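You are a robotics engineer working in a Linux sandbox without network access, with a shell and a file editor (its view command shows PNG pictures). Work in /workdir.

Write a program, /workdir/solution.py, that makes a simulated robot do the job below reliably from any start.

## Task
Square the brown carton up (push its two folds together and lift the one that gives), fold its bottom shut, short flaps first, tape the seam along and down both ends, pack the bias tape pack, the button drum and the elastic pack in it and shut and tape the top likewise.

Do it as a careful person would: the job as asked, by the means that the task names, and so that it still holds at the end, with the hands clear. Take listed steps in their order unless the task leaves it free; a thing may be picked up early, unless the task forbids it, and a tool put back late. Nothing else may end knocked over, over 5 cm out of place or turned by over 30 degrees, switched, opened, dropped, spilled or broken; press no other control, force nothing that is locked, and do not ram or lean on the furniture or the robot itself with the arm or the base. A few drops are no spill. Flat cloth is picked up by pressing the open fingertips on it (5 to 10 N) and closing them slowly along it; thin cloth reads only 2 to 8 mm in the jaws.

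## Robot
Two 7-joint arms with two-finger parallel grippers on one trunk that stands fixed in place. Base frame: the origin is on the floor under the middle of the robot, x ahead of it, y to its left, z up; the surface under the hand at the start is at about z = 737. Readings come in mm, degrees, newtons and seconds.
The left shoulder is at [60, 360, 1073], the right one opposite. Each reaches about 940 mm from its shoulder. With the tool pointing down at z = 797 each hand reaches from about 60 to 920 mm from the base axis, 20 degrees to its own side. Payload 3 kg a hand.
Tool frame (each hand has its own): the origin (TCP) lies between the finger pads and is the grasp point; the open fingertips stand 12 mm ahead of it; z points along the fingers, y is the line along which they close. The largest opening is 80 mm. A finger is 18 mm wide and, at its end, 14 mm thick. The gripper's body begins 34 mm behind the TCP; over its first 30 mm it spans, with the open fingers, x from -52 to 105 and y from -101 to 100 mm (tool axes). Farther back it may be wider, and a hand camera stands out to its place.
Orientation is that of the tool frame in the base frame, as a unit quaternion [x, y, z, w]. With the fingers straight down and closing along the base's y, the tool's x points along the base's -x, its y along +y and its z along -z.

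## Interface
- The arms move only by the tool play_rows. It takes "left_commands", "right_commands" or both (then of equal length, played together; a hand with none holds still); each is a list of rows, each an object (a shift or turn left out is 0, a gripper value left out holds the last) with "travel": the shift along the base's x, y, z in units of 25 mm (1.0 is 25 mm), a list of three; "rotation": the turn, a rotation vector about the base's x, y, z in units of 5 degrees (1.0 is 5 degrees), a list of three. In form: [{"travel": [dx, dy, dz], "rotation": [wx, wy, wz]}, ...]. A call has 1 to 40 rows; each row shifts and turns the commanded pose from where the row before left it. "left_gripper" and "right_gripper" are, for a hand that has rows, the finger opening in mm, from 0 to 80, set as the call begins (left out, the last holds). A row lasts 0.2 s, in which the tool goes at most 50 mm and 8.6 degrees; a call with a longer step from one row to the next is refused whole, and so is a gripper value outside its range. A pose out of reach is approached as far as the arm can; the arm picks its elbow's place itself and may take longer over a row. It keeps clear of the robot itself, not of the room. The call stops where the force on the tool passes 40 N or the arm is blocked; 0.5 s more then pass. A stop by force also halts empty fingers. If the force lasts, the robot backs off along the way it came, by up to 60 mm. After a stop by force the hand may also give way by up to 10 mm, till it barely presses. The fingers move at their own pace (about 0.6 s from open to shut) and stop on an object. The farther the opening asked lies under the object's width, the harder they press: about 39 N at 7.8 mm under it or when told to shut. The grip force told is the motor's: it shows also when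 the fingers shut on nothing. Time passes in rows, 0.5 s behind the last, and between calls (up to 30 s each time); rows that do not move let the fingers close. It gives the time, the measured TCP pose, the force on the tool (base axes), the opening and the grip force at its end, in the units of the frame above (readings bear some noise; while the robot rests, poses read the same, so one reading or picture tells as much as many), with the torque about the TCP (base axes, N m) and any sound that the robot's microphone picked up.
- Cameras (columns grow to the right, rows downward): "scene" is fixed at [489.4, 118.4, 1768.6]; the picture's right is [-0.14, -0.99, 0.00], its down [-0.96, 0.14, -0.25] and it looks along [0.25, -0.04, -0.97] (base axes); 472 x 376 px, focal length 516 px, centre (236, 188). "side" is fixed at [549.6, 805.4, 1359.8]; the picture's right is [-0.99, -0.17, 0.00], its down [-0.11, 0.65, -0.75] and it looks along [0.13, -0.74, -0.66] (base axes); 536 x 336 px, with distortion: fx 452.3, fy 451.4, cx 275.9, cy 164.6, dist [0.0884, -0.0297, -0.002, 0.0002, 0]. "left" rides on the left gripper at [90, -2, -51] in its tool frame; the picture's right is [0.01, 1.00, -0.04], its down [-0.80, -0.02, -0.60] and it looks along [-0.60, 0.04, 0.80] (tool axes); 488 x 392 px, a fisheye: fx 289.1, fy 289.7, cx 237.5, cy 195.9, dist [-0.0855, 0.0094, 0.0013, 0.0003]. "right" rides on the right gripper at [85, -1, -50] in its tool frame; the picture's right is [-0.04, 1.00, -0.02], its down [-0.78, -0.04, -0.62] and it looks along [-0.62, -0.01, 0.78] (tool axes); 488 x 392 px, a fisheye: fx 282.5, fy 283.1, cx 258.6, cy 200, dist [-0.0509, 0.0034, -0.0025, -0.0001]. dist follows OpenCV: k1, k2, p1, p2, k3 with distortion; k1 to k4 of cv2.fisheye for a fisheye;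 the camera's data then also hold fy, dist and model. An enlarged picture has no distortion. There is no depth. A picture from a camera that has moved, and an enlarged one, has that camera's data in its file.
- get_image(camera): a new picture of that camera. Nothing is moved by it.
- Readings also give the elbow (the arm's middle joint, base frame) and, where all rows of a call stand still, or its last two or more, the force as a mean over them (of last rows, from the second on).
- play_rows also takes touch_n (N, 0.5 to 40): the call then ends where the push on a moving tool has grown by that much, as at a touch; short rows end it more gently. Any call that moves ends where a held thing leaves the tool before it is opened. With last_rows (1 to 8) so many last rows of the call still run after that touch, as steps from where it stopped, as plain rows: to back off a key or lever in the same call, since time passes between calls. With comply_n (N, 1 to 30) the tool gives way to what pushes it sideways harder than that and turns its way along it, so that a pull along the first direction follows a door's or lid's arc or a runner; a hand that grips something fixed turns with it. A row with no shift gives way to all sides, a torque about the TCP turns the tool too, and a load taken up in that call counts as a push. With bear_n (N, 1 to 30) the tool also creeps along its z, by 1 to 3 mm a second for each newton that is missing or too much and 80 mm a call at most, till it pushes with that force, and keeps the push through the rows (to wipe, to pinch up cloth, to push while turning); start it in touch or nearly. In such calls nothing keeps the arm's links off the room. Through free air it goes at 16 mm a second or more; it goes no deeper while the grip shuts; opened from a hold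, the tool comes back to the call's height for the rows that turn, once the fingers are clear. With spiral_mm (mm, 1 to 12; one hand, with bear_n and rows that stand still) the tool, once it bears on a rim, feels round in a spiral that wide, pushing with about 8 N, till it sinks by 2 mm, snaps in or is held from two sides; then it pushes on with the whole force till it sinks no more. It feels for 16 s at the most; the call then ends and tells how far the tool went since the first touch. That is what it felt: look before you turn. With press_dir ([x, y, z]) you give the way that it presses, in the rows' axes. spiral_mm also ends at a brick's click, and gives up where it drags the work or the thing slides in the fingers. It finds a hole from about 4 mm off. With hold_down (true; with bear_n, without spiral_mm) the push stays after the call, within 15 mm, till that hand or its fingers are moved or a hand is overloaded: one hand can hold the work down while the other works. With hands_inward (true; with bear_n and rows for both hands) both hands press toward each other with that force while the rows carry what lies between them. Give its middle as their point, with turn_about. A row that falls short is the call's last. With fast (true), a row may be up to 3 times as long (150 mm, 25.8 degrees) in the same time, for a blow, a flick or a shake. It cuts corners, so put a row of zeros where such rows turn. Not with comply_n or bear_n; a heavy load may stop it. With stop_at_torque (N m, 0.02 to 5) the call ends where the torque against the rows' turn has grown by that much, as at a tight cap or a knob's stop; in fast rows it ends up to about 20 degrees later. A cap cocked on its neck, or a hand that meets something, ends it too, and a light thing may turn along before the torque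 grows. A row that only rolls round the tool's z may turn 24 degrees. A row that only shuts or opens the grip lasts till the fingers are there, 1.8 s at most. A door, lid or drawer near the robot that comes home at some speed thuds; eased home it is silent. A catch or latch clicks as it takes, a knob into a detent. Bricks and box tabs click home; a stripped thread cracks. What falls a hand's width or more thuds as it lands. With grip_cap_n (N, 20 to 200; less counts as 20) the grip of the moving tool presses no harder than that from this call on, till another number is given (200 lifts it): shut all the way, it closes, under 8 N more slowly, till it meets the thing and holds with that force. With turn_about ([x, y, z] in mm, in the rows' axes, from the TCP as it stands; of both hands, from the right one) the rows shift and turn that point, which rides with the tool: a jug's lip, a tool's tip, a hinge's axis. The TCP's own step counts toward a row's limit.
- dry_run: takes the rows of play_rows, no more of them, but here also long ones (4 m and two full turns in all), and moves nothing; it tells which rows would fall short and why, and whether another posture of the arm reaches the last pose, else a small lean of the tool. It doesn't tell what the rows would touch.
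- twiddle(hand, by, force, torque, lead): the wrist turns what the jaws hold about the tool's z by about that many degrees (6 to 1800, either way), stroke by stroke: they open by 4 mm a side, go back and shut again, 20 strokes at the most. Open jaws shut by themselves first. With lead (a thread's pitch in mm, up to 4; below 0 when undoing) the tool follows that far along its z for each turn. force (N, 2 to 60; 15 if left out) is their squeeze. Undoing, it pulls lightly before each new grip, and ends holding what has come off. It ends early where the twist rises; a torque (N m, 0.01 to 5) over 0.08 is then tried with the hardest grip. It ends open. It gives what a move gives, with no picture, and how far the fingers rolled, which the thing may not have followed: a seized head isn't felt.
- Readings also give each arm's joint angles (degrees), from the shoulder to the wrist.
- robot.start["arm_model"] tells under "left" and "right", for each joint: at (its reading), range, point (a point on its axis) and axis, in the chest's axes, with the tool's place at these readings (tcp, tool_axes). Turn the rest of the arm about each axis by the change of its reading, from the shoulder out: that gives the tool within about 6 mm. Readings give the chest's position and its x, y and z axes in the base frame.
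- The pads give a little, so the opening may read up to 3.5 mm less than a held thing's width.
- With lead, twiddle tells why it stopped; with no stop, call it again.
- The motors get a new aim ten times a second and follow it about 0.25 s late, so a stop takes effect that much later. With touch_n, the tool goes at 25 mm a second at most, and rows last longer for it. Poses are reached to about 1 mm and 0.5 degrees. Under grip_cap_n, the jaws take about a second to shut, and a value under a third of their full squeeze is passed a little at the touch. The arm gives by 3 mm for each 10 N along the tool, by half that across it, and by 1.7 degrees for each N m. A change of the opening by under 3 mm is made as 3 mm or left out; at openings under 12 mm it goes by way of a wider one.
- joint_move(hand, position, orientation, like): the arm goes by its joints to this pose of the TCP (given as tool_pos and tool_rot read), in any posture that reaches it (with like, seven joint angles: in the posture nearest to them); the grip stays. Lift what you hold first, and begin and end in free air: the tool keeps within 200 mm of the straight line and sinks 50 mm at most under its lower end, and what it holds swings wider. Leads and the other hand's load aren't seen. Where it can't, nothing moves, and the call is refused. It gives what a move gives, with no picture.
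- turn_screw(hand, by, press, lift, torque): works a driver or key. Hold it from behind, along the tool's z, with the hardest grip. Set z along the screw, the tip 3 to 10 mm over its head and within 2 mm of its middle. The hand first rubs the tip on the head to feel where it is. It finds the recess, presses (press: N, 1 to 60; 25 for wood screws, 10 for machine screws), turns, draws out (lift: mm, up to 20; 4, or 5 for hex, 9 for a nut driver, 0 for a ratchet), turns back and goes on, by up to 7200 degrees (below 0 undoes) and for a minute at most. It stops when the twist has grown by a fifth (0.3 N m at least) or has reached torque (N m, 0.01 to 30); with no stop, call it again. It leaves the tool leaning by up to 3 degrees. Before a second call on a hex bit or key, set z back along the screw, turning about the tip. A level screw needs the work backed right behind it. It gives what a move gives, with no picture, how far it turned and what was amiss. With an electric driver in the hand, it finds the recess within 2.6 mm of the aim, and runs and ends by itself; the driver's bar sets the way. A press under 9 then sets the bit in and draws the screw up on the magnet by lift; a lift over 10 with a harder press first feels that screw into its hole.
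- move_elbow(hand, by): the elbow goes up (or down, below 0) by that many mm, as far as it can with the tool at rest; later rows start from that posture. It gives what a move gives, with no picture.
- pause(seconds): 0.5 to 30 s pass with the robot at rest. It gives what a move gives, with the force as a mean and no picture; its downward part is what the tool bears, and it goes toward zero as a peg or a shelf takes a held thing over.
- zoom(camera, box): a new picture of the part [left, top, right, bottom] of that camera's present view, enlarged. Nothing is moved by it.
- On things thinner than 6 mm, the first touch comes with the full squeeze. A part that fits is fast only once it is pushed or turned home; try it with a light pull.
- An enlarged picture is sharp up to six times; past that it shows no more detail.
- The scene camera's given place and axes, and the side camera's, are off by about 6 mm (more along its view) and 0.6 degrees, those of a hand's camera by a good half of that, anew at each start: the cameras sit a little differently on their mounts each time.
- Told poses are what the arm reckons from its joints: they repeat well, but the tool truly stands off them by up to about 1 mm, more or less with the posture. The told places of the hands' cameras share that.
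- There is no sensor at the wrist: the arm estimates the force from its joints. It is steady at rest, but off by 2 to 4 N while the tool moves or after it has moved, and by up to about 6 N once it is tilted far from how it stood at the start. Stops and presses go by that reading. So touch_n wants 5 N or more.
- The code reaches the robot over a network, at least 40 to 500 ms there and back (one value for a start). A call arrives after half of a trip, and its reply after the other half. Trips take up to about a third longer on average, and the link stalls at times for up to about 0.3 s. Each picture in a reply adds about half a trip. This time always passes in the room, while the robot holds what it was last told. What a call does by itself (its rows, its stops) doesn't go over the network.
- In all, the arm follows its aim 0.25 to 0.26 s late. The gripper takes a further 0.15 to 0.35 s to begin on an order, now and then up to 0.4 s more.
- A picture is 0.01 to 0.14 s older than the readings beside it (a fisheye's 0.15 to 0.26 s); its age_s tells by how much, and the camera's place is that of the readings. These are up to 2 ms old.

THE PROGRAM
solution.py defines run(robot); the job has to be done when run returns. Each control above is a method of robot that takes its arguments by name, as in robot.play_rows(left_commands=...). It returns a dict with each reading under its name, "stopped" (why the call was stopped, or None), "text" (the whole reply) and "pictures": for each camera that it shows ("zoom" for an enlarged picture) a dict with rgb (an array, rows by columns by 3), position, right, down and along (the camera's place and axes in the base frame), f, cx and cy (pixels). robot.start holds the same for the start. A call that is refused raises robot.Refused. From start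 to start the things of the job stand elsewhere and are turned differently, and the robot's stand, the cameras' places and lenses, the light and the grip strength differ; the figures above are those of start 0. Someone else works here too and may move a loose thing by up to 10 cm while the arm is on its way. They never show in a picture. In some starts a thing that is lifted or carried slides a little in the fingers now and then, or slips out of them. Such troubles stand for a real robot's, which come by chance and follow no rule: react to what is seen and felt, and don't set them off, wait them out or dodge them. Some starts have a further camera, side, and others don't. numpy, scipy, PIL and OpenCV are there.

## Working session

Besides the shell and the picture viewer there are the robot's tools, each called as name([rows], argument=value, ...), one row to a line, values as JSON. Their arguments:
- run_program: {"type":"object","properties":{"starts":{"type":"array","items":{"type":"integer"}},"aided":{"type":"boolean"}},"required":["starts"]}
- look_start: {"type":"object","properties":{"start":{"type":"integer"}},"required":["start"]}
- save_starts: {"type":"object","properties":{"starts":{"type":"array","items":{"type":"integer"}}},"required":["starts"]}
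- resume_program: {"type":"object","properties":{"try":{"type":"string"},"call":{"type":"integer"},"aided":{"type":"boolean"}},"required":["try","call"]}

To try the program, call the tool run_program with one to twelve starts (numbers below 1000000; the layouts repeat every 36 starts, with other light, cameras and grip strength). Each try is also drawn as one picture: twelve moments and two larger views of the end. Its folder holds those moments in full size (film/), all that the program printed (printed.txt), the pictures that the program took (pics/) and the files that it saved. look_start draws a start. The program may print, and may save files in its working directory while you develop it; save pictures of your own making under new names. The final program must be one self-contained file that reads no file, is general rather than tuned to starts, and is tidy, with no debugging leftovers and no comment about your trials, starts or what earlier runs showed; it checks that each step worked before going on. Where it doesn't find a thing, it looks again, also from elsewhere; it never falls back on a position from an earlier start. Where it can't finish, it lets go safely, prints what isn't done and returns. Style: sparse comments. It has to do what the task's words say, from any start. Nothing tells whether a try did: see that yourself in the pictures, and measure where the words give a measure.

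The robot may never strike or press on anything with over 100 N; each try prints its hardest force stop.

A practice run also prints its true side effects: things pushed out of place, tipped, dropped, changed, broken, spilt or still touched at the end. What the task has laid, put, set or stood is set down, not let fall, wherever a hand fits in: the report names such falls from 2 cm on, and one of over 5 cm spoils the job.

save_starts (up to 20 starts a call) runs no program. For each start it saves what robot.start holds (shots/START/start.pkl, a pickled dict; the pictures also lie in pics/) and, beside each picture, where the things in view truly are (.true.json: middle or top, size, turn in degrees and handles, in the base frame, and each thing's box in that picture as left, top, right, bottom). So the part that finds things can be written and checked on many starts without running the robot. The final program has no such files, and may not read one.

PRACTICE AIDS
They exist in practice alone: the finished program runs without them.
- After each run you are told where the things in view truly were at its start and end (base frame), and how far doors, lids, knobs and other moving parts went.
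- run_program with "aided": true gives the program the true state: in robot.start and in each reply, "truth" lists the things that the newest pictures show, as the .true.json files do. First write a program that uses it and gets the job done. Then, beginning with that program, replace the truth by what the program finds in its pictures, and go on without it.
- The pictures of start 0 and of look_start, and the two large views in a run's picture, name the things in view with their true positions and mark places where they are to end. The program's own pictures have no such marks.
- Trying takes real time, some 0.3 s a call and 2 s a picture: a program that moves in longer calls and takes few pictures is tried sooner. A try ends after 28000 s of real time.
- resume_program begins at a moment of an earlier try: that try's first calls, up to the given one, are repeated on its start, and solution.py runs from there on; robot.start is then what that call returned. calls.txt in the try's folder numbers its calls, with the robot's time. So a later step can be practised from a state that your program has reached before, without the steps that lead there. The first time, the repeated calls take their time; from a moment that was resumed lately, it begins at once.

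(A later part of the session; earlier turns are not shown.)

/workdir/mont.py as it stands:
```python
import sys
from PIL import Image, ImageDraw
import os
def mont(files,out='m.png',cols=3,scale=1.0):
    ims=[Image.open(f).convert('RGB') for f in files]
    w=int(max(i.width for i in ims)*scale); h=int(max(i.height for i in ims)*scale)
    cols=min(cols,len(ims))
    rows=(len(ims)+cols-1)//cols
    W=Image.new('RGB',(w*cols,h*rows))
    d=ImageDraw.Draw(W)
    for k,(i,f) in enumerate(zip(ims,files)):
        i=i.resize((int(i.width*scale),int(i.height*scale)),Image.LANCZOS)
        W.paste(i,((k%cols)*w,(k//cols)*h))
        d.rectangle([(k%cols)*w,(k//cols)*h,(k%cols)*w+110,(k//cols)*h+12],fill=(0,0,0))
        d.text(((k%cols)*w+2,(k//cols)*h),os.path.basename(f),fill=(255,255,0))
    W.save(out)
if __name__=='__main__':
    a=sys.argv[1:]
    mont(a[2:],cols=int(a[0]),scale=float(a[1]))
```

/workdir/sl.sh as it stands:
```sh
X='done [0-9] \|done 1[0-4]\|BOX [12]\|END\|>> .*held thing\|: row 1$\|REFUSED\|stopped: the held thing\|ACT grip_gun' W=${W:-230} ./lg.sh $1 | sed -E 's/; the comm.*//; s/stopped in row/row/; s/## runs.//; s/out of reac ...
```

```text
truly, at the end (base frame, mm): brown carton middle [409.0, -56.0, 800.0], turned -166.0 degrees; bias tape pack middle [390.0, -5.0, 767.0], turned 106.0 degrees; brown carton inside top [390.0, 19.0, 756.0], turned -166.0 degrees; button drum middle [376.0, 59.0, 769.0], turned 34.0 degrees; elastic pack middle [392.0, -2.0, 797.0], turned -74.0 degrees; brown carton right top flap middle [315.0, 1.0, 847.0], turned to 89.9 degrees (shut 90.0, open 0.0); brown carton right wall middle [278.0, -10.0, 800.0], turned to 87.5 degrees (shut 90.0, open 0.0); brown carton right bottom flap middle [315.0, 1.0,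 753.0], turned to 89.7 degrees (shut 90.0, open 0.0); brown carton back top flap middle [374.0, 54.0, 851.0], turned to 90.2 degrees (shut 90.0, open 0.0); brown carton front top flap middle [399.0, -19.0, 851.0], turned to 90.3 degrees (shut 90.0, open 0.0); brown carton back wall middle [365.0, 92.0, 800.0], turned to 92.5 degrees (shut 90.0, open 0.0); brown carton back bottom flap middle [374.0, 54.0, 750.0], turned to 90.0 degrees (shut 90.0, open 0.0); brown carton front bottom flap middle [399.0, -19.0, 750.0], turned to 90.0 degrees (shut 90.0, open 0.0); brown carton left top flap middle [459.0, 34.0, 847.0], turned to 89.9 degrees (shut 90.0, open 0.0); brown carton left bottom flap middle [459.0, 34.0, 753.0], turned to 89.7 degrees (shut 90.0, open 0.0); brown carton left wall middle [495.0, 45.0, 800.0], turned to 87.5 degrees (shut 90.0, open 0.0)
truly, parts that move: brown carton front bottom flap turns from 90 (shut) to 0 (open) degrees: 0 at the start, -0.1 to 90.3 on the way, 90 at the end; brown carton back bottom flap turns from 90 (shut) to 0 (open) degrees: 0 at the start, 0 to 90.3 on the way, 90 at the end; brown carton left bottom flap turns from 90 (shut) to 0 (open) degrees: 0 at the start, 0 to 99.6 on the way, 89.7 at the end; brown carton back wall turns from 90 (shut) to 0 (open) degrees: 178 at the start, 89.3 to 178 on the way, 92.5 at the end; brown carton left wall turns from 90 (shut) to 0 (open) degrees: 2 at the start, 2 to 90.7 on the way, 87.5 at the end; brown carton right bottom flap turns from 90 (shut) to 0 (open) degrees: -0 at the start, -0 to 91.6 on the way, 89.7 at the end; brown carton right wall turns from 90 (shut) to 0 (open) degrees: 2 at the start, 2 to 90.7 on the way, 87.5 at the end; brown carton left top flap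 turns from 90 (shut) to 0 (open) degrees: 0 at the start, 0 to 90.6 on the way, 89.9 at the end

start 108: the program ran to its end; ended at 881 s after 421 calls; force stops 0; side effects: none; picture: runs/100_start108/film.png
truly, at the start (base frame, mm): bias tape pack middle [707.0, -217.0, 765.0], turned -46.0 degrees; brown carton inside top [631.0, 272.0, 816.0], turned -92.0 degrees; button drum middle [677.0, -121.0, 766.0], turned -99.0 degrees; elastic pack middle [766.0, -140.0, 764.0], turned 176.0 degrees; brown carton left bottom flap middle [592.0, 309.0, 745.0], turned to 0.0 degrees (shut 90.0, open 0.0); brown carton front bottom flap middle [587.0, 274.0, 739.0], turned to 0.0 degrees (shut 90.0, open 0.0); brown carton left wall middle [677.0, 305.0, 745.0], turned to 2.0 degrees (shut 90.0, open 0.0); brown carton right bottom flap middle [583.0, 89.0, 741.0], turned to -0.0 degrees (shut 90.0, open 0.0); brown carton back bottom flap middle [581.0, 124.0, 748.0], turned to 0.0 degrees (shut 90.0, open 0.0); brown carton back wall middle [669.0, 120.0, 748.0], turned to 178.0 degrees (shut 90.0, open 0.0); brown carton left top flap middle [762.0, 301.0, 745.0], turned to 0.0 degrees (shut 90.0, open 0.0); order board middle [725.0, -175.0, 743.0], turned -99.0 degrees; brown carton front top flap middle [765.0, 266.0, 739.0], turned to 0.0 degrees (shut 90.0, open 0.0); brown carton back top flap middle [758.0, 116.0, 748.0], turned to 0.0 degrees (shut 90.0, open 0.0); small yellow t-shirt middle [645.0, -415.0, 790.0], its own corners (two of the hem, then the upper outer ends) [[634.0, -493.0, 760.0], [640.0, -421.0, 760.0], [752.0, -387.0, 760.0], [559.0, -453.0, 760.0]], the middle of its top edge [685.0, -337.0, 764.0], 20%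 lying open; red tape gun middle [816.0, 498.0, 766.0], turned 12.0 degrees
truly, at the end (base frame, mm): brown carton middle [456.0, -4.0, 790.0], turned -166.0 degrees; bias tape pack middle [438.0, 47.0, 757.0], turned 103.0 degrees; brown carton inside top [437.0, 71.0, 745.0], turned -166.0 degrees; button drum middle [422.0, 111.0, 757.0], turned 96.0 degrees; elastic pack middle [690.0, -130.0, 764.0], turned 177.0 degrees; brown carton right top flap middle [362.0, 54.0, 836.0], turned to 89.9 degrees (shut 90.0, open 0.0); brown carton right wall middle [326.0, 44.0, 790.0], turned to 87.5 degrees (shut 90.0, open 0.0); brown carton back top flap middle [422.0, 107.0, 840.0], turned to 90.2 degrees (shut 90.0, open 0.0); brown carton front top flap middle [447.0, 33.0, 840.0], turned to 90.2 degrees (shut 90.0, open 0.0); brown carton back wall middle [413.0, 144.0, 789.0], turned to 92.5 degrees (shut 90.0, open 0.0); brown carton back bottom flap middle [422.0, 107.0, 739.0], turned to 90.0 degrees (shut 90.0, open 0.0); brown carton front bottom flap middle [447.0, 33.0, 739.0], turned to 90.0 degrees (shut 90.0, open 0.0); brown carton left top flap middle [506.0, 86.0, 836.0], turned to 89.9 degrees (shut 90.0, open 0.0); brown carton left bottom flap middle [506.0, 86.0, 743.0], turned to 89.7 degrees (shut 90.0, open 0.0); brown carton left wall middle [543.0, 97.0, 790.0], turned to 87.5 degrees (shut 90.0, open 0.0); red tape gun middle [815.0, 498.0, 766.0], turned 12.0 degrees
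truly, parts that move: brown carton left bottom flap turns from 90 (shut) to 0 (open) degrees: 0 at the start, 0 to 99.9 on the way, 89.7 at the end; brown carton front bottom flap turns from 90 (shut) to 0 (open) degrees: 0 at the start, -0.2 to 90.3 on the way, 90 at the end; brown carton left wall turns from 90 (shut) to 0 (open) degrees: 2 at the start, 2 to 92.2 on the way, 87.5 at the end; brown carton right bottom flap turns from 90 (shut) to 0 (open) degrees: -0 at the start, -0 to 90.6 on the way, 89.7 at the end; brown carton back bottom flap turns from 90 (shut) to 0 (open) degrees: 0 at the start, 0 to 90.3 on the way, 90 at the end; brown carton back wall turns from 90 (shut) to 0 (open) degrees: 178 at the start, 87.8 to 178 on the way, 92.5 at the end; brown carton left top flap turns from 90 (shut) to 0 (open) degrees: 0 at the start, 0 to 90.4 on the way, 89.9 at the end; brown carton front top flap turns from 90 (shut) to 0 (open) degrees: 0 at the start, -3.5 to 90.2 on the way, 90.2 at the end

start 110: the program ran to its end; ended at 895 s after 439 calls; force stops 0; side effects: none; picture: runs/100_start110/film.png
truly, at the start (base frame, mm): bias tape pack middle [686.0, -218.0, 756.0], turned -125.0 degrees; brown carton inside top [672.0, 257.0, 809.0], turned -178.0 degrees; button drum middle [629.0, -138.0, 757.0], turned -90.0 degrees; elastic pack middle [716.0, -143.0, 755.0], turned -170.0 degrees; order board middle [679.0, -182.0, 736.0], turned -90.0 degrees; brown carton back bottom flap middle [520.0, 295.0, 741.0], turned to 0.0 degrees (shut 90.0, open 0.0); brown carton back wall middle [524.0, 206.0, 741.0], turned to 178.0 degrees (shut 90.0, open 0.0); brown carton back top flap middle [527.0, 118.0,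 741.0], turned to 0.0 degrees (shut 90.0, open 0.0); brown carton right top flap middle [492.0, 120.0, 735.0], turned to -0.0 degrees (shut 90.0, open 0.0); small yellow t-shirt middle [721.0, -423.0, 783.0], its own corners (two of the hem, then the upper outer ends) [[725.0, -503.0, 752.0], [717.0, -431.0, 752.0], [819.0, -374.0, 752.0], [644.0, -478.0, 752.0]], the middle of its top edge [744.0, -339.0, 756.0], 21% lying open; brown carton front top flap middle [677.0, 124.0, 732.0], turned to 0.0 degrees (shut 90.0, open 0.0); brown carton front bottom flap middle [670.0, 301.0, 732.0], turned to 0.0 degrees (shut 90.0, open 0.0); brown carton left top flap middle [712.0, 129.0, 739.0], turned to 0.0 degrees (shut 90.0, open 0.0); dark willow basket middle [730.0, -427.0, 769.0], turned 0.0 degrees; brown carton left bottom flap middle [705.0, 299.0, 739.0], turned to 0.0 degrees (shut 90.0, open 0.0); brown carton left wall middle [708.0, 214.0, 739.0], turned to 2.0 degrees (shut 90.0, open 0.0)
truly, at the end (base frame, mm): brown carton middle [406.0, -17.0, 783.0], turned -166.0 degrees; bias tape pack middle [391.0, 35.0, 748.0], turned 102.0 degrees; brown carton inside top [388.0, 58.0, 738.0], turned -166.0 degrees; button drum middle [374.0, 99.0, 749.0], turned 109.0 degrees; elastic pack middle [387.0, 38.0, 775.0], turned -77.0 degrees; brown carton right top flap middle [313.0, 41.0, 830.0], turned to 89.9 degrees (shut 90.0, open 0.0); brown carton right wall middle [276.0, 31.0, 783.0], turned to 87.5 degrees (shut 90.0, open 0.0); brown carton back top flap middle [373.0, 94.0, 833.0], turned to 90.2 degrees (shut 90.0, open 0.0); brown carton front top flap middle [397.0, 20.0, 833.0], turned to 90.1 degrees (shut 90.0, open 0.0); brown carton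 back wall middle [364.0, 131.0, 783.0], turned to 92.5 degrees (shut 90.0, open 0.0); brown carton back bottom flap middle [373.0, 94.0, 732.0], turned to 90.0 degrees (shut 90.0, open 0.0); brown carton front bottom flap middle [397.0, 20.0, 732.0], turned to 90.0 degrees (shut 90.0, open 0.0); brown carton left top flap middle [457.0, 73.0, 830.0], turned to 89.8 degrees (shut 90.0, open 0.0); brown carton left bottom flap middle [457.0, 73.0, 736.0], turned to 89.7 degrees (shut 90.0, open 0.0); brown carton left wall middle [494.0, 83.0, 783.0], turned to 87.5 degrees (shut 90.0, open 0.0); red tape gun middle [683.0, 476.0, 759.0], turned 23.0 degrees
truly, parts that move: brown carton back bottom flap turns from 90 (shut) to 0 (open) degrees: 0 at the start, 0 to 90.3 on the way, 90 at the end; brown carton back wall turns from 90 (shut) to 0 (open) degrees: 178 at the start, 89.6 to 178 on the way, 92.5 at the end; brown carton back top flap turns from 90 (shut) to 0 (open) degrees: 0 at the start, -96.4 to 90.3 on the way, 90.2 at the end; brown carton right top flap turns from 90 (shut) to 0 (open) degrees: -0 at the start, -0.1 to 99.8 on the way, 89.9 at the end; brown carton front top flap turns from 90 (shut) to 0 (open) degrees: 0 at the start, -2.5 to 90.1 on the way, 90.1 at the end; brown carton front bottom flap turns from 90 (shut) to 0 (open) degrees: 0 at the start, -0.2 to 90.3 on the way, 90 at the end; brown carton left top flap turns from 90 (shut) to 0 (open) degrees: 0 at the start, 0 to 90.3 on the way, 89.8 at the end; brown carton left bottom flap turns from 90 (shut) to 0 (open) degrees: 0 at the start, 0 to 99.6 on the way, 89.7 at the end

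start 111: the program ran to its end; ended at 852 s after 418 calls; force stops 0; side effects: none; picture: runs/100_start111/film.png
truly, at the start (base frame, mm): brown carton middle [702.0, 283.0, 745.0], turned -105.0 degrees; bias tape pack middle [705.0, -201.0, 770.0], turned -10.0 degrees; brown carton inside top [659.0, 294.0, 821.0], turned -105.0 degrees; button drum middle [659.0, -107.0, 769.0], turned 107.0 degrees; elastic pack middle [749.0, -135.0, 769.0], turned -45.0 degrees; order board middle [714.0, -169.0, 749.0], turned -86.0 degrees; small yellow t-shirt middle [703.0, -389.0, 795.0], its own corners (two of the hem, then the upper outer ends) [[705.0, -468.0, 764.0], [699.0, -396.0, 764.0], [804.0, -344.0, 764.0], [624.0, -441.0, 764.0]], the middle of its top edge [730.0, -306.0, 768.0], 20% lying open; dark willow basket middle [713.0, -393.0, 781.0], turned -2.0 degrees; brown carton back bottom flap middle [577.0, 161.0, 754.0], turned to 0.0 degrees (shut 90.0, open 0.0); brown carton front bottom flap middle [617.0, 306.0, 745.0], turned to 0.0 degrees (shut 90.0, open 0.0); brown carton left bottom flap middle [630.0, 339.0, 751.0], turned to 0.0 degrees (shut 90.0, open 0.0); brown carton right bottom flap middle [572.0, 127.0, 747.0], turned to -0.0 degrees (shut 90.0, open 0.0); brown carton right wall middle [654.0, 104.0, 747.0], turned to 2.0 degrees (shut 90.0, open 0.0); brown carton right top flap middle [736.0, 82.0, 747.0], turned to -0.0 degrees (shut 90.0, open 0.0); brown carton back wall middle [663.0, 138.0, 754.0], turned to 178.0 degrees (shut 90.0, open 0.0); brown carton back top flap middle [749.0, 115.0, 754.0], turned to 0.0 degrees (shut 90.0, open 0.0)
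truly, at the end (base frame, mm): brown carton middle [440.0, -5.0, 795.0], turned -167.0 degrees; bias tape pack middle [425.0, 44.0, 762.0], turned 104.0 degrees; brown carton inside top [423.0, 69.0, 751.0], turned -167.0 degrees; button drum middle [409.0, 110.0, 761.0], turned -59.0 degrees; elastic pack middle [640.0, -65.0, 757.0], turned -2.0 degrees; brown carton right top flap middle [348.0, 53.0, 842.0], turned to 89.9 degrees (shut 90.0, open 0.0); brown carton right wall middle [311.0, 43.0, 795.0], turned to 87.5 degrees (shut 90.0, open 0.0); brown carton back top flap middle [408.0, 106.0, 846.0], turned to 90.2 degrees (shut 90.0, open 0.0); brown carton front top flap middle [432.0, 32.0, 846.0], turned to 90.2 degrees (shut 90.0, open 0.0); brown carton back wall middle [399.0, 143.0, 795.0], turned to 92.5 degrees (shut 90.0, open 0.0); brown carton back bottom flap middle [408.0, 106.0, 745.0], turned to 90.0 degrees (shut 90.0, open 0.0); brown carton front bottom flap middle [432.0, 32.0, 745.0], turned to 90.0 degrees (shut 90.0, open 0.0); brown carton left top flap middle [492.0, 84.0, 842.0], turned to 89.9 degrees (shut 90.0, open 0.0); brown carton left bottom flap middle [492.0, 84.0, 748.0], turned to 89.7 degrees (shut 90.0, open 0.0); brown carton left wall middle [529.0, 95.0, 795.0], turned to 87.5 degrees (shut 90.0, open 0.0)
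truly, parts that move: brown carton back bottom flap turns from 90 (shut) to 0 (open) degrees: 0 at the start, 0 to 90.3 on the way, 90 at the end; brown carton front bottom flap turns from 90 (shut) to 0 (open) degrees: 0 at the start, -0.3 to 90.3 on the way, 90 at the end; brown carton left bottom flap turns from 90 (shut) to 0 (open) degrees: 0 at the start, 0 to 99.9 on the way, 89.7 at the end; brown carton right bottom flap turns from 90 (shut) to 0 (open) degrees: -0 at the start, -0 to 91.3 on the way, 89.7 at the end; brown carton right wall turns from 90 (shut) to 0 (open) degrees: 2 at the start, 2 to 90.5 on the way, 87.5 at the end; brown carton right top flap turns from 90 (shut) to 0 (open) degrees: -0 at the start, -0 to 99.3 on the way, 89.9 at the end; brown carton back wall turns from 90 (shut) to 0 (open) degrees: 178 at the start, 89.5 to 178 on the way, 92.5 at the end; brown carton back top flap turns from 90 (shut) to 0 (open) degrees: 0 at the start, -90.9 to 90.3 on the way, 90.2 at the end

start 113: the program ran to its end; ended at 926 s after 390 calls; force stops 1, the hardest at 41 N; side effects: none; picture: runs/100_start113/film.png
truly, at the start (base frame, mm): brown carton middle [665.0, 221.0, 743.0], turned -74.0 degrees; bias tape pack middle [756.0, -217.0, 767.0], turned -15.0 degrees; brown carton inside top [622.0, 208.0, 819.0], turned -74.0 degrees; button drum middle [733.0, -135.0, 766.0], turned -81.0 degrees; elastic pack middle [833.0, -148.0, 766.0], turned 102.0 degrees; brown carton left bottom flap middle [574.0, 231.0, 749.0], turned to 0.0 degrees (shut 90.0, open 0.0); brown carton left wall middle [655.0, 254.0, 749.0], turned to 2.0 degrees (shut 90.0, open 0.0); brown carton front bottom flap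 middle [580.0, 196.0, 743.0], turned to 0.0 degrees (shut 90.0, open 0.0); brown carton left top flap middle [737.0, 278.0, 749.0], turned to 0.0 degrees (shut 90.0, open 0.0); brown carton front top flap middle [750.0, 245.0, 743.0], turned to 0.0 degrees (shut 90.0, open 0.0); order board middle [777.0, -177.0, 746.0], turned -89.0 degrees; brown carton back bottom flap middle [621.0, 52.0, 752.0], turned to 0.0 degrees (shut 90.0, open 0.0)
truly, at the end (base frame, mm): brown carton middle [466.0, -3.0, 793.0], turned -167.0 degrees; bias tape pack middle [447.0, 50.0, 760.0], turned 104.0 degrees; brown carton inside top [449.0, 72.0, 749.0], turned -167.0 degrees; button drum middle [434.0, 113.0, 759.0], turned 113.0 degrees; elastic pack middle [451.0, 52.0, 791.0], turned -76.0 degrees; brown carton right top flap middle [374.0, 56.0, 840.0], turned to 89.9 degrees (shut 90.0, open 0.0); brown carton right wall middle [337.0, 46.0, 793.0], turned to 87.5 degrees (shut 90.0, open 0.0); brown carton back top flap middle [434.0, 108.0, 844.0], turned to 90.2 degrees (shut 90.0, open 0.0); brown carton front top flap middle [458.0, 34.0, 844.0], turned to 90.2 degrees (shut 90.0, open 0.0); brown carton back wall middle [425.0, 145.0, 793.0], turned to 92.5 degrees (shut 90.0, open 0.0); brown carton back bottom flap middle [434.0, 108.0, 743.0], turned to 90.0 degrees (shut 90.0, open 0.0); brown carton front bottom flap middle [458.0, 34.0, 743.0], turned to 90.0 degrees (shut 90.0, open 0.0); brown carton left top flap middle [518.0, 87.0, 840.0], turned to 89.9 degrees (shut 90.0, open 0.0); brown carton left bottom flap middle [518.0, 87.0, 746.0], turned to 89.7 degrees (shut 90.0, open 0.0); brown carton left wall middle [555.0, 97.0, 793.0], turned to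 87.5 degrees (shut 90.0, open 0.0); red tape gun middle [766.0, 497.0, 770.0], turned 25.0 degrees
truly, parts that move: brown carton left bottom flap turns from 90 (shut) to 0 (open) degrees: 0 at the start, 0 to 99.8 on the way, 89.7 at the end; brown carton left wall turns from 90 (shut) to 0 (open) degrees: 2 at the start, 2 to 91.1 on the way, 87.5 at the end; brown carton front bottom flap turns from 90 (shut) to 0 (open) degrees: 0 at the start, -0.1 to 90.3 on the way, 90 at the end; brown carton left top flap turns from 90 (shut) to 0 (open) degrees: 0 at the start, 0 to 90.2 on the way, 89.9 at the end; brown carton front top flap turns from 90 (shut) to 0 (open) degrees: 0 at the start, -3.3 to 90.3 on the way, 90.2 at the end; brown carton back bottom flap turns from 90 (shut) to 0 (open) degrees: 0 at the start, 0 to 90.3 on the way, 90 at the end; brown carton back wall turns from 90 (shut) to 0 (open) degrees: 178 at the start, 88.9 to 178 on the way, 92.5 at the end; brown carton back top flap turns from 90 (shut) to 0 (open) degrees: 0 at the start, -97.7 to 90.3 on the way, 90.2 at the end

start 114: the program ran to its end; ended at 869 s after 370 calls; force stops 0; side effects: none; picture: runs/100_start114/film.png
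truly, at the start (base frame, mm): brown carton middle [647.0, 207.0, 750.0], turned -95.0 degrees; bias tape pack middle [655.0, -208.0, 774.0], turned -60.0 degrees; brown carton inside top [603.0, 210.0, 827.0], turned -95.0 degrees; button drum middle [608.0, -113.0, 776.0], turned -100.0 degrees; elastic pack middle [717.0, -121.0, 773.0], turned -16.0 degrees; brown carton left bottom flap middle [565.0, 248.0, 756.0], turned to 0.0 degrees (shut 90.0, open 0.0); brown carton front bottom flap middle [559.0, 214.0, 750.0], turned to 0.0 degrees (shut 90.0, open 0.0); order board middle [650.0, -166.0, 754.0], turned -100.0 degrees; brown carton left wall middle [650.0, 242.0, 756.0], turned to 2.0 degrees (shut 90.0, open 0.0); brown carton back bottom flap middle [547.0, 64.0, 759.0], turned to 0.0 degrees (shut 90.0, open 0.0); brown carton right wall middle [632.0, 22.0, 752.0], turned to 2.0 degrees (shut 90.0, open 0.0); brown carton right bottom flap middle [548.0, 29.0, 752.0], turned to -0.0 degrees (shut 90.0, open 0.0); small yellow t-shirt middle [670.0, -428.0, 801.0], its own corners (two of the hem, then the upper outer ends) [[660.0, -507.0, 771.0], [665.0, -435.0, 771.0], [777.0, -399.0, 771.0], [585.0, -467.0, 771.0]], the middle of its top edge [710.0, -350.0, 774.0], 21% lying open; brown carton back wall middle [635.0, 57.0, 759.0], turned to 178.0 degrees (shut 90.0, open 0.0); brown carton back top flap middle [724.0, 50.0, 759.0], turned to 0.0 degrees (shut 90.0, open 0.0); brown carton left top flap middle [735.0, 235.0, 756.0], turned to 0.0 degrees (shut 90.0, open 0.0)
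truly, at the end (base frame, mm): brown carton middle [404.0, -15.0, 801.0], turned -168.0 degrees; bias tape pack middle [387.0, 39.0, 766.0], turned 103.0 degrees; brown carton inside top [388.0, 60.0, 756.0], turned -168.0 degrees; button drum middle [376.0, 104.0, 768.0], turned 93.0 degrees; elastic pack middle [388.0, 43.0, 792.0], turned 103.0 degrees; brown carton right top flap middle [313.0, 46.0, 847.0], turned to 89.9 degrees (shut 90.0, open 0.0); brown carton right wall middle [276.0, 36.0, 801.0], turned to 87.5 degrees (shut 90.0, open 0.0); brown carton back top flap middle [374.0, 97.0, 851.0], turned to 90.2 degrees (shut 90.0, open 0.0); brown carton front top flap middle [396.0, 23.0, 851.0], turned to 90.2 degrees (shut 90.0, open 0.0); brown carton back wall middle [365.0, 134.0, 801.0], turned to 92.5 degrees (shut 90.0, open 0.0); brown carton back bottom flap middle [374.0, 97.0, 750.0], turned to 90.0 degrees (shut 90.0, open 0.0); brown carton front bottom flap middle [396.0, 23.0, 750.0], turned to 90.0 degrees (shut 90.0, open 0.0); brown carton left top flap middle [457.0, 74.0, 847.0], turned to 89.9 degrees (shut 90.0, open 0.0); brown carton left bottom flap middle [457.0, 74.0, 754.0], turned to 89.7 degrees (shut 90.0, open 0.0); brown carton left wall middle [494.0, 84.0, 801.0], turned to 87.5 degrees (shut 90.0, open 0.0); red tape gun middle [713.0, 496.0, 777.0], turned -1.0 degrees
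truly, parts that move: brown carton left bottom flap turns from 90 (shut) to 0 (open) degrees: 0 at the start, 0 to 99.7 on the way, 89.7 at the end; brown carton front bottom flap turns from 90 (shut) to 0 (open) degrees: 0 at the start, 0 to 90.3 on the way, 90 at the end; brown carton left wall turns from 90 (shut) to 0 (open) degrees: 2 at the start, 2 to 90.4 on the way, 87.5 at the end; brown carton back bottom flap turns from 90 (shut) to 0 (open) degrees: 0 at the start, 0 to 90.3 on the way, 90 at the end; brown carton right wall turns from 90 (shut) to 0 (open) degrees: 2 at the start, 2 to 90.4 on the way, 87.5 at the end; brown carton right bottom flap turns from 90 (shut) to 0 (open) degrees: -0 at the start, -0 to 90.6 on the way, 89.7 at the end; brown carton back wall turns from 90 (shut) to 0 (open) degrees: 178 at the start, 89.6 to 178 on the way, 92.5 at the end; brown carton back top flap turns from 90 (shut) to 0 (open) degrees: 0 at the start, -91.7 to 90.3 on the way, 90.2 at the end

start 115: the program ran to its end; ended at 761 s after 370 calls; force stops 0; side effects: none; picture: runs/100_start115/film.png
truly, at the start (base frame, mm): brown carton middle [715.0, 242.0, 738.0], turned -105.0 degrees; bias tape pack middle [730.0, -165.0, 763.0], turned 12.0 degrees; brown carton inside top [672.0, 253.0, 815.0], turned -105.0 degrees; button drum middle [716.0, -82.0, 763.0], turned -112.0 degrees; elastic pack middle [792.0, -105.0, 762.0], turned 138.0 degrees; order board middle [747.0, -138.0, 742.0], turned -112.0 degrees; brown carton left bottom flap middle [642.0, 298.0, 745.0], turned to 0.0 degrees (shut 90.0, open 0.0); brown carton front bottom flap middle [629.0, 265.0, 738.0], turned to 0.0 degrees (shut 90.0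, open 0.0); small yellow t-shirt middle [775.0, -384.0, 789.0], its own corners (two of the hem, then the upper outer ends) [[777.0, -463.0, 759.0], [770.0, -391.0, 759.0], [874.0, -337.0, 759.0], [697.0, -437.0, 759.0]], the middle of its top edge [800.0, -300.0, 763.0], 21% lying open; brown carton left wall middle [724.0, 276.0, 745.0], turned to 2.0 degrees (shut 90.0, open 0.0); brown carton right top flap middle [750.0, 41.0, 741.0], turned to -0.0 degrees (shut 90.0, open 0.0); brown carton right wall middle [668.0, 63.0, 741.0], turned to 2.0 degrees (shut 90.0, open 0.0); brown carton back wall middle [677.0, 97.0, 747.0], turned to 178.0 degrees (shut 90.0, open 0.0); brown carton back top flap middle [763.0, 74.0, 747.0], turned to 0.0 degrees (shut 90.0, open 0.0); brown carton right bottom flap middle [586.0, 85.0, 741.0], turned to -0.0 degrees (shut 90.0, open 0.0); dark willow basket middle [784.0, -387.0, 776.0], turned -2.0 degrees
truly, at the end (base frame, mm): brown carton middle [479.0, 2.0, 789.0], turned -167.0 degrees; bias tape pack middle [460.0, 53.0, 755.0], turned 106.0 degrees; brown carton inside top [461.0, 77.0, 744.0], turned -167.0 degrees; button drum middle [445.0, 118.0, 755.0], turned -8.0 degrees; elastic pack middle [461.0, 57.0, 784.0], turned -76.0 degrees; brown carton right top flap middle [386.0, 61.0, 836.0], turned to 89.8 degrees (shut 90.0, open 0.0); brown carton right wall middle [349.0, 50.0, 789.0], turned to 87.5 degrees (shut 90.0, open 0.0); brown carton back top flap middle [446.0, 113.0, 839.0], turned to 90.1 degrees (shut 90.0, open 0.0); brown carton front top flap middle [470.0, 39.0, 839.0], turned to 90.1 degrees (shut 90.0, open 0.0); brown carton back wall middle [437.0, 150.0, 789.0], turned to 92.5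 degrees (shut 90.0, open 0.0); brown carton back bottom flap middle [446.0, 113.0, 738.0], turned to 90.0 degrees (shut 90.0, open 0.0); brown carton front bottom flap middle [470.0, 39.0, 738.0], turned to 90.0 degrees (shut 90.0, open 0.0); brown carton left top flap middle [530.0, 92.0, 836.0], turned to 89.8 degrees (shut 90.0, open 0.0); brown carton left bottom flap middle [530.0, 92.0, 742.0], turned to 89.7 degrees (shut 90.0, open 0.0); brown carton left wall middle [567.0, 102.0, 789.0], turned to 87.5 degrees (shut 90.0, open 0.0); red tape gun middle [794.0, 538.0, 765.0], turned 5.0 degrees
truly, parts that move: brown carton left bottom flap turns from 90 (shut) to 0 (open) degrees: 0 at the start, 0 to 99.5 on the way, 89.7 at the end; brown carton front bottom flap turns from 90 (shut) to 0 (open) degrees: 0 at the start, 0 to 90.3 on the way, 90 at the end; brown carton left wall turns from 90 (shut) to 0 (open) degrees: 2 at the start, 2 to 91.3 on the way, 87.5 at the end; brown carton right top flap turns from 90 (shut) to 0 (open) degrees: -0 at the start, -0 to 99.4 on the way, 89.8 at the end; brown carton right wall turns from 90 (shut) to 0 (open) degrees: 2 at the start, 2 to 91.3 on the way, 87.5 at the end; brown carton back wall turns from 90 (shut) to 0 (open) degrees: 178 at the start, 88.7 to 178 on the way, 92.5 at the end; brown carton back top flap turns from 90 (shut) to 0 (open) degrees: 0 at the start, -94.5 to 90.3 on the way, 90.1 at the end; brown carton right bottom flap turns from 90 (shut) to 0 (open) degrees: -0 at the start, -0 to 90.5 on the way, 89.7 at the end
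```

```bash
cd /workdir; bash sl.sh 100; grep -n "def seen_inside" -A14 src/30_find.py src/35_carton.py
```

```text
100_start100
100_start102
100_start104
235 button drum stopped: the fingers missed the button drum
100_start105
242 >> set_down the right forearm leant on something, up to 4 N
243 >> set_down the right forearm leant on something, up to 6 N
244 >> lift_hands the right forearm leant on something, up to 7 N
100_start106
100_start107
100_start108
154 Taping stopped: row 7 (left hand): the held thing left the tool
169 ACT hoist_gun [245. 247.] 48 hub
301 elastic pack stopped: the fingers missed the elastic pack
100_start110
364 Taping stopped: row 4 (left hand): the held thing left the tool
379 ACT drag_gun [189. 190.] 17 hub
392 ACT hoist_gun [209. 295.] 16 hub
100_start111
111 Taping stopped: row 13 (left hand): the held thing left the tool
121 ACT hoist_gun [-11. 289.] 85 hub
298 elastic pack stopped: row 6 (right hand): the held thing left the tool
100_start113
37 >> open_tube row 10 (right hand): F 41 N 
38 Squaring stopped: row 10 (right hand): F 41 N (the readings are from after the stop)
100_start114
100_start115
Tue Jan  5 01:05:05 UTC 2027
src/30_find.py:167:def seen_inside(view, name, foot):
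src/30_find.py-168-    """Whether one of the goods shows inside the open carton; orange has to outshine the brown around it."""
src/30_find.py-169-    points = foot.place(block(range(-108, 109, 4), range(-72, 73, 4), [35])).reshape(55, 37, 3)
src/30_find.py-170-    kind, glow = GOODS[name][0], view.read('glow', points)
src/30_find.py-171-    colour = ramp(glow / np.median(glow), 1.7, 2.5) if kind == 'orange' else view.read(kind, points)
src/30_find.py-172-    return ndimage.uniform_filter(colour, 8).max() > 0.14
```

```bash
cd /workdir && cat src/20_view.py | sed -n 1,75p; sed -n 95,172p src/30_find.py; grep -n "get_image" runs/100_start108/calls.txt | sed -n '1,200p' | awk -F: '$1>=295 && $1<=315' | cut -c1-100;  grep -n "get_image" runs/100_start111/calls.txt | awk -F: '$1>=290 && $1<=312' | cut -c1-100; cat pic.sh
```

```text
class View:
    """One picture with its camera's geometry and its colours freed of the camera's cast."""

    def __init__(self, pic, tone=None):
        self.pic = pic
        self.eye = vec(*pic['position'])
        self.axes = np.array([pic[k] for k in ('right', 'down', 'along')], float)
        rgb = cv2.GaussianBlur(np.asarray(pic['rgb'], np.float32), (0, 0), 0.7) + 8
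        hue = np.log(rgb[..., :2] / rgb[..., 1:])
        self.tone = tone or self.find_tone(rgb, hue)
        white, gain = self.tone
        a, b = np.moveaxis((hue - white) * gain, -1, 0)
        light = rgb.mean(2)
        self.maps = {
            'light': np.minimum(light / light.mean(), 1.2),
            'dark': ramp(light / light.mean(), 0.75, 0.3),
            'table': ramp(-a, 0.04, 0.12) * ramp(b, 0.0, 0.06),
            'card': ramp(a, -0.16, 0.04) * ramp(b, 0.07, 0.17) * ramp(a, 0.5, 0.35),
            'red': ramp(a - 0.6 * np.abs(b - 0.1), 0.1, 0.4),
            'teal': ramp(-a - 1.5 * np.abs(b + 0.03), -0.02, 0.2),
            'purple': ramp(a - 1.5 * b, 0.05, 0.35) * ramp(-b, -0.03, 0.06) * ramp(a, -0.05, 0.03),
            'orange': ramp(a, 0.11, 0.3) * ramp(b, 0.15, 0.35),
            'glow': (a + b) * rgb[..., 0],
        }
        for kind in ('teal', 'purple', 'orange'):
            self.maps[kind] = cv2.morphologyEx(self.maps[kind], cv2.MORPH_CLOSE, np.ones((7, 7)))

    @staticmethod
    def find_tone(rgb, hue):
        def mode(values, guess, radius):
            for k in (2.5, 1.5, 1, 1):
                near = values[np.linalg.norm(values - guess, axis=1) < radius * k]
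                guess = np.median(near, 0) if len(near) > 50 else guess
            return guess

        low = rgb.min(2)
        white = mode(hue[(low > np.percentile(low, 90)) & (rgb.max(2) < 258)], vec(0, 0.03), 0.07)
        green = mode(hue.reshape(-1, 2) - white, vec(-0.24, 0.2), 0.09)
        return white, np.clip(0.27 / norm(green), 0.75, 1.3)

    def pixels(self, points):
        c = self.pic
        x, y, z = np.moveaxis((points - self.eye) @ self.axes.T, -1, 0)
        r = np.hypot(x, y) + 1e-9
        k = list(c.get('dist', ())) + [0] * 5
        if c.get('model') == 'fisheye':
            t = np.minimum(np.arctan2(r, z), 1.6)
            bent = t * (1 + k[0] * t**2 + k[1] * t**4 + k[2] * t**6 + k[3] * t**8)
        else:
            t = np.minimum(r / np.maximum(z, 1e-6), 1.2)
            bent = t * (1 + k[0] * t**2 + k[1] * t**4)
        return c['cx'] + c['f'] * bent * x / r, c['cy'] + c.get('fy', c['f']) * bent * y / r

    def read(self, kind, points):
        """A colour map's values where these points show; nan outside the picture."""
        col, row = self.pixels(points)
        return ndimage.map_coordinates(self.maps[kind], [row - 0.5, col - 0.5], order=1, cval=np.nan)

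    def outline(self, corners):
        """The ends of the edges that bound a convex solid in this picture."""
        rays = corners - self.eye
        basis = aim(rays.mean(0), self.axes[0])
        seen = rays @ basis
        hull = cv2.convexHull((1000 * seen[:, :2] / np.maximum(seen[:, 2:], 1)).astype(np.float32), returnPoints=False)
        return corners[hull[:, 0]], corners[np.roll(hull[:, 0], -1)]

    def contrast(self, kind, a, b, width):
        """How much more of a colour lies just inside these edges than just outside."""
        if not len(a):
            return 0.0
        n = max(2, 72 // len(a))
        on = a[:, None] + (b - a)[:, None] * ((np.arange(n) + 0.5) / n)[:, None]
        span = np.cross(unit(b - self.eye), unit(a - self.eye))
        out = unit(span)[:, None, None] * (width * vec(0.2, 0.5, 1))[:, None]
        inner, outer = self.read(kind, np.array([on[:, :, None] - out, on[:, :, None] + out]))
    def part(self, points):
        return (points - 29 * Z) @ self.turn.T + self.origin + self.height * Z


def find_gun(view, z):
    """The tape gun where it lies on its plate."""
    red = blend(from_above([view], 'red', z + 44))
    quality, *state = search(red, 1 - red, lambda u, v: np.minimum(np.maximum(abs(u + 49) - 63, abs(v) - 12),
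                                                                  np.hypot(u - 76, v - 26) - 37), 160, 30, range(-180, 180, 6))
    state, contrast = fit_solids([view], 'red', lambda s: [Frame(*s).place(GUN_HANDLE), Frame(*s).place(GUN_HUB)],
                                 (*state, z), (1, 1, 0.5, 0), (24, 16, 10, 6, 3))
    return Gun(*state) if quality > 0.35 and contrast > 0.3 else None


def find_fallen_gun(view, z):
    """The tape gun on any of its sides, as a red bar with the roll's outline at one end, and how well it fits."""
    def score(state, width, rest):
        gun = Gun(*state, rest)
        handle, roll, roller = (view.contrast(kind, *view.outline(gun.part(solid)), max(width, least))
                                for kind, solid, least in (('red', GUN_HANDLE, 0), ('table', GUN_ROLL, 8), ('table', GUN_NOSE, 8)))
        hub = gun.part(GUN_HUB)
        shown = unit(view.eye - hub[0]) @ gun.turn[:, 2] > 0.25
        return handle - roll - roller / 2 + (view.contrast('red', *view.outline(hub), width) - 0.2 if shown else 0)

    red = blend(from_above([view], 'red', z + 34))
    _, x, y, yaw = search(red, (1 - red)**2, lambda u, v: np.maximum(abs(u) - 60, abs(v) - 14), 100, 36, range(0, 180, 6))
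    fits = [(*climb(lambda s, w: score(s, w, rest), (x + 47 * cos(a), y + 47 * sin(a), a, z), (1, 1, 0.5, 0), (20, 10, 5)), rest)
            for a in (yaw, yaw - 180) for rest in GUN_RESTS]
    state, quality, rest = max(fits, key=lambda f: f[1])
    return Gun(*state, rest), quality


def brick(*size):
    """A box on each of its faces, the largest first."""
    return [block((-size[a] / 2, size[a] / 2), (-size[b] / 2, size[b] / 2), (0, size[c])) for a, b, c in ((0, 1, 2), (0, 2, 1), (1, 2, 0))]


GOODS = {
    'bias tape pack': ('teal', brick(70, 45, 30)),
    'button drum': ('purple', [disc(0, 0, 24.5, (0, 32)), disc(0, 24.5, 24.5, (-16, 16))[:, (0, 2, 1)]]),
    'elastic pack': ('orange', brick(60, 40, 28)),
}


def spot_goods(view, name, z, region):
    """The rough place of one of the goods, by its colour."""
    colour = blend(from_above([view], GOODS[name][0], z + 30))
    quality, x, y, _ = search(colour * region, (1 - colour)**2,
                              lambda u, v: np.interp(np.hypot(u, v), (0, 26, 55, 99), (-9, 0, CELL, 48)), 84, 30, [0])
    return vec(x, y, z) if quality > 0.12 else None


def fit_goods(views, name, spot, tumbled):
    """How well one of the goods fits at a spot, its foot and its shape as it lies."""
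    kind, shapes = GOODS[name]
    around = np.nanmean(views[-1].read('table', spot + disc(0, 0, 55, [0], 36)))
    foot = spot[2] + (0 if around > 0.75 else 11)

    def fit(shape, state, free_size, widths):
        length, width, _ = np.ptp(shape, axis=0)
        return fit_solids(views, kind, lambda s: [Frame(*s[:3], foot).place(shape * (1 + 0.08 * np.tanh(s[3])))],
                          state, (1, 1, 3 * (length > width + 5), 0.3 * free_size), widths)

    best = 0, None, None
    for shape in shapes if tumbled else shapes[:1]:
        state, _ = max((fit(shape, (*spot[:2], yaw, 0), False, (12, 6)) for yaw in range(0, 180, 45)), key=lambda f: f[1])
        state, quality = fit(shape, state, True, (5, 3))
        if quality > best[0] + 0.02:
            best = quality, Frame(*state[:3], foot), shape * (1 + 0.08 * np.tanh(state[3]))
    return best


def seen_inside(view, name, foot):
    """Whether one of the goods shows inside the open carton; orange has to outshine the brown around it."""
    points = foot.place(block(range(-108, 109, 4), range(-72, 73, 4), [35])).reshape(55, 37, 3)
    kind, glow = GOODS[name][0], view.read('glow', points)
    colour = ramp(glow / np.median(glow), 1.7, 2.5) if kind == 'orange' else view.read(kind, points)
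    return ndimage.uniform_filter(colour, 8).max() > 0.14
296:296 621.4 s get_image
305:305 640.1 s get_image
306:306 640.3 s get_image
309:309 645.1 s get_image
312:312 649.4 s get_image
313:313 649.6 s get_image
292:292 598.5 s get_image
302:302 614.4 s get_image
303:303 614.5 s get_image
306:306 618.8 s get_image
309:309 623.0 s get_image
310:310 623.1 s get_image
#!/bin/bash
# pic.sh run call... -> files of the pictures taken by these calls
r=$1; shift
for c in "$@"; do n=$(awk -v c=$c '$1<=c && /get_image/ {k++} END {print k}' runs/$r*/moves.txt); ls runs/$r*/pics/*.png | grep -v /000_ | sed -n ${n}p; done
```

```bash
cd /workdir && python3 mont.py 2 1.3 $(./pic.sh 100_start108 309) $(./pic.sh 100_start111 309); cat vt/ins.py; cat exp/inside.py; cat vt/st.py
```

```text
from cs import *
import pickle
for f in sorted(glob.glob('runs/%s*/inside.pkl'%sys.argv[1])):
    table,pic,tone,eye,st,T=pickle.load(open(f,'rb'))
    v=View(pic,tone); v.eye=eye; box=Frame(*st).at(table)
    P=box.place(block(range(-108,109,4),range(-72,73,4),[35])).reshape(55,37,3); o=''
    for n in GOODS:
        t=T[n]; e=vec(*t['centre'][:2],t['foot_top_z'][1])
        kind, glow = GOODS[n][0], v.read('glow', P)
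        m=ndimage.uniform_filter(ramp(glow / np.median(glow), 1.7, 2.5) if kind == 'orange' else v.read(kind, P),8)
        c,r=v.pixels(P); c0,r0=v.pixels(e); far=np.hypot(c-c0,r-r0)>47
        o+=' %s %.2f/%.2f'%(kind,m[~far].max(),m[far].max())
    print(f[10:17],o)

_pk = Job.pack
def _pack2(self, name):
    _pk(self, name)
    if name == 'elastic pack':
        self.veer('right', (self.box.at(self.table)(0, 10, 330), down(0) @ rot(Y, 22)))
        v = self.rig.look('right')
        pickle.dump((self.table, v.pic, v.tone, v.eye, self.box.state, _spy.T), open('inside.pkl', 'wb'))
        self.see_box(self.box, 0)
Job.pack = _pack2
import glob,os,subprocess,sys
_src='\n\n\n'.join(open(f).read().strip('\n') for f in sorted(glob.glob('/workdir/src/*.py')))+'\n'
exec(_src)
import pickle,zlib,base64,re
_d=open('/workdir/dev.py').read(); exec(_d[_d.index('def _unpack'):_d.index('def run(')])
np.set_printoptions(precision=1,suppress=True,linewidth=200)
def state(run,step):
    f=glob.glob(f'/workdir/runs/{run}/state_{step}_*.txt')[0]
    return _unpack(pickle.loads(zlib.decompress(base64.b64decode(open(f).read())))[2])
```

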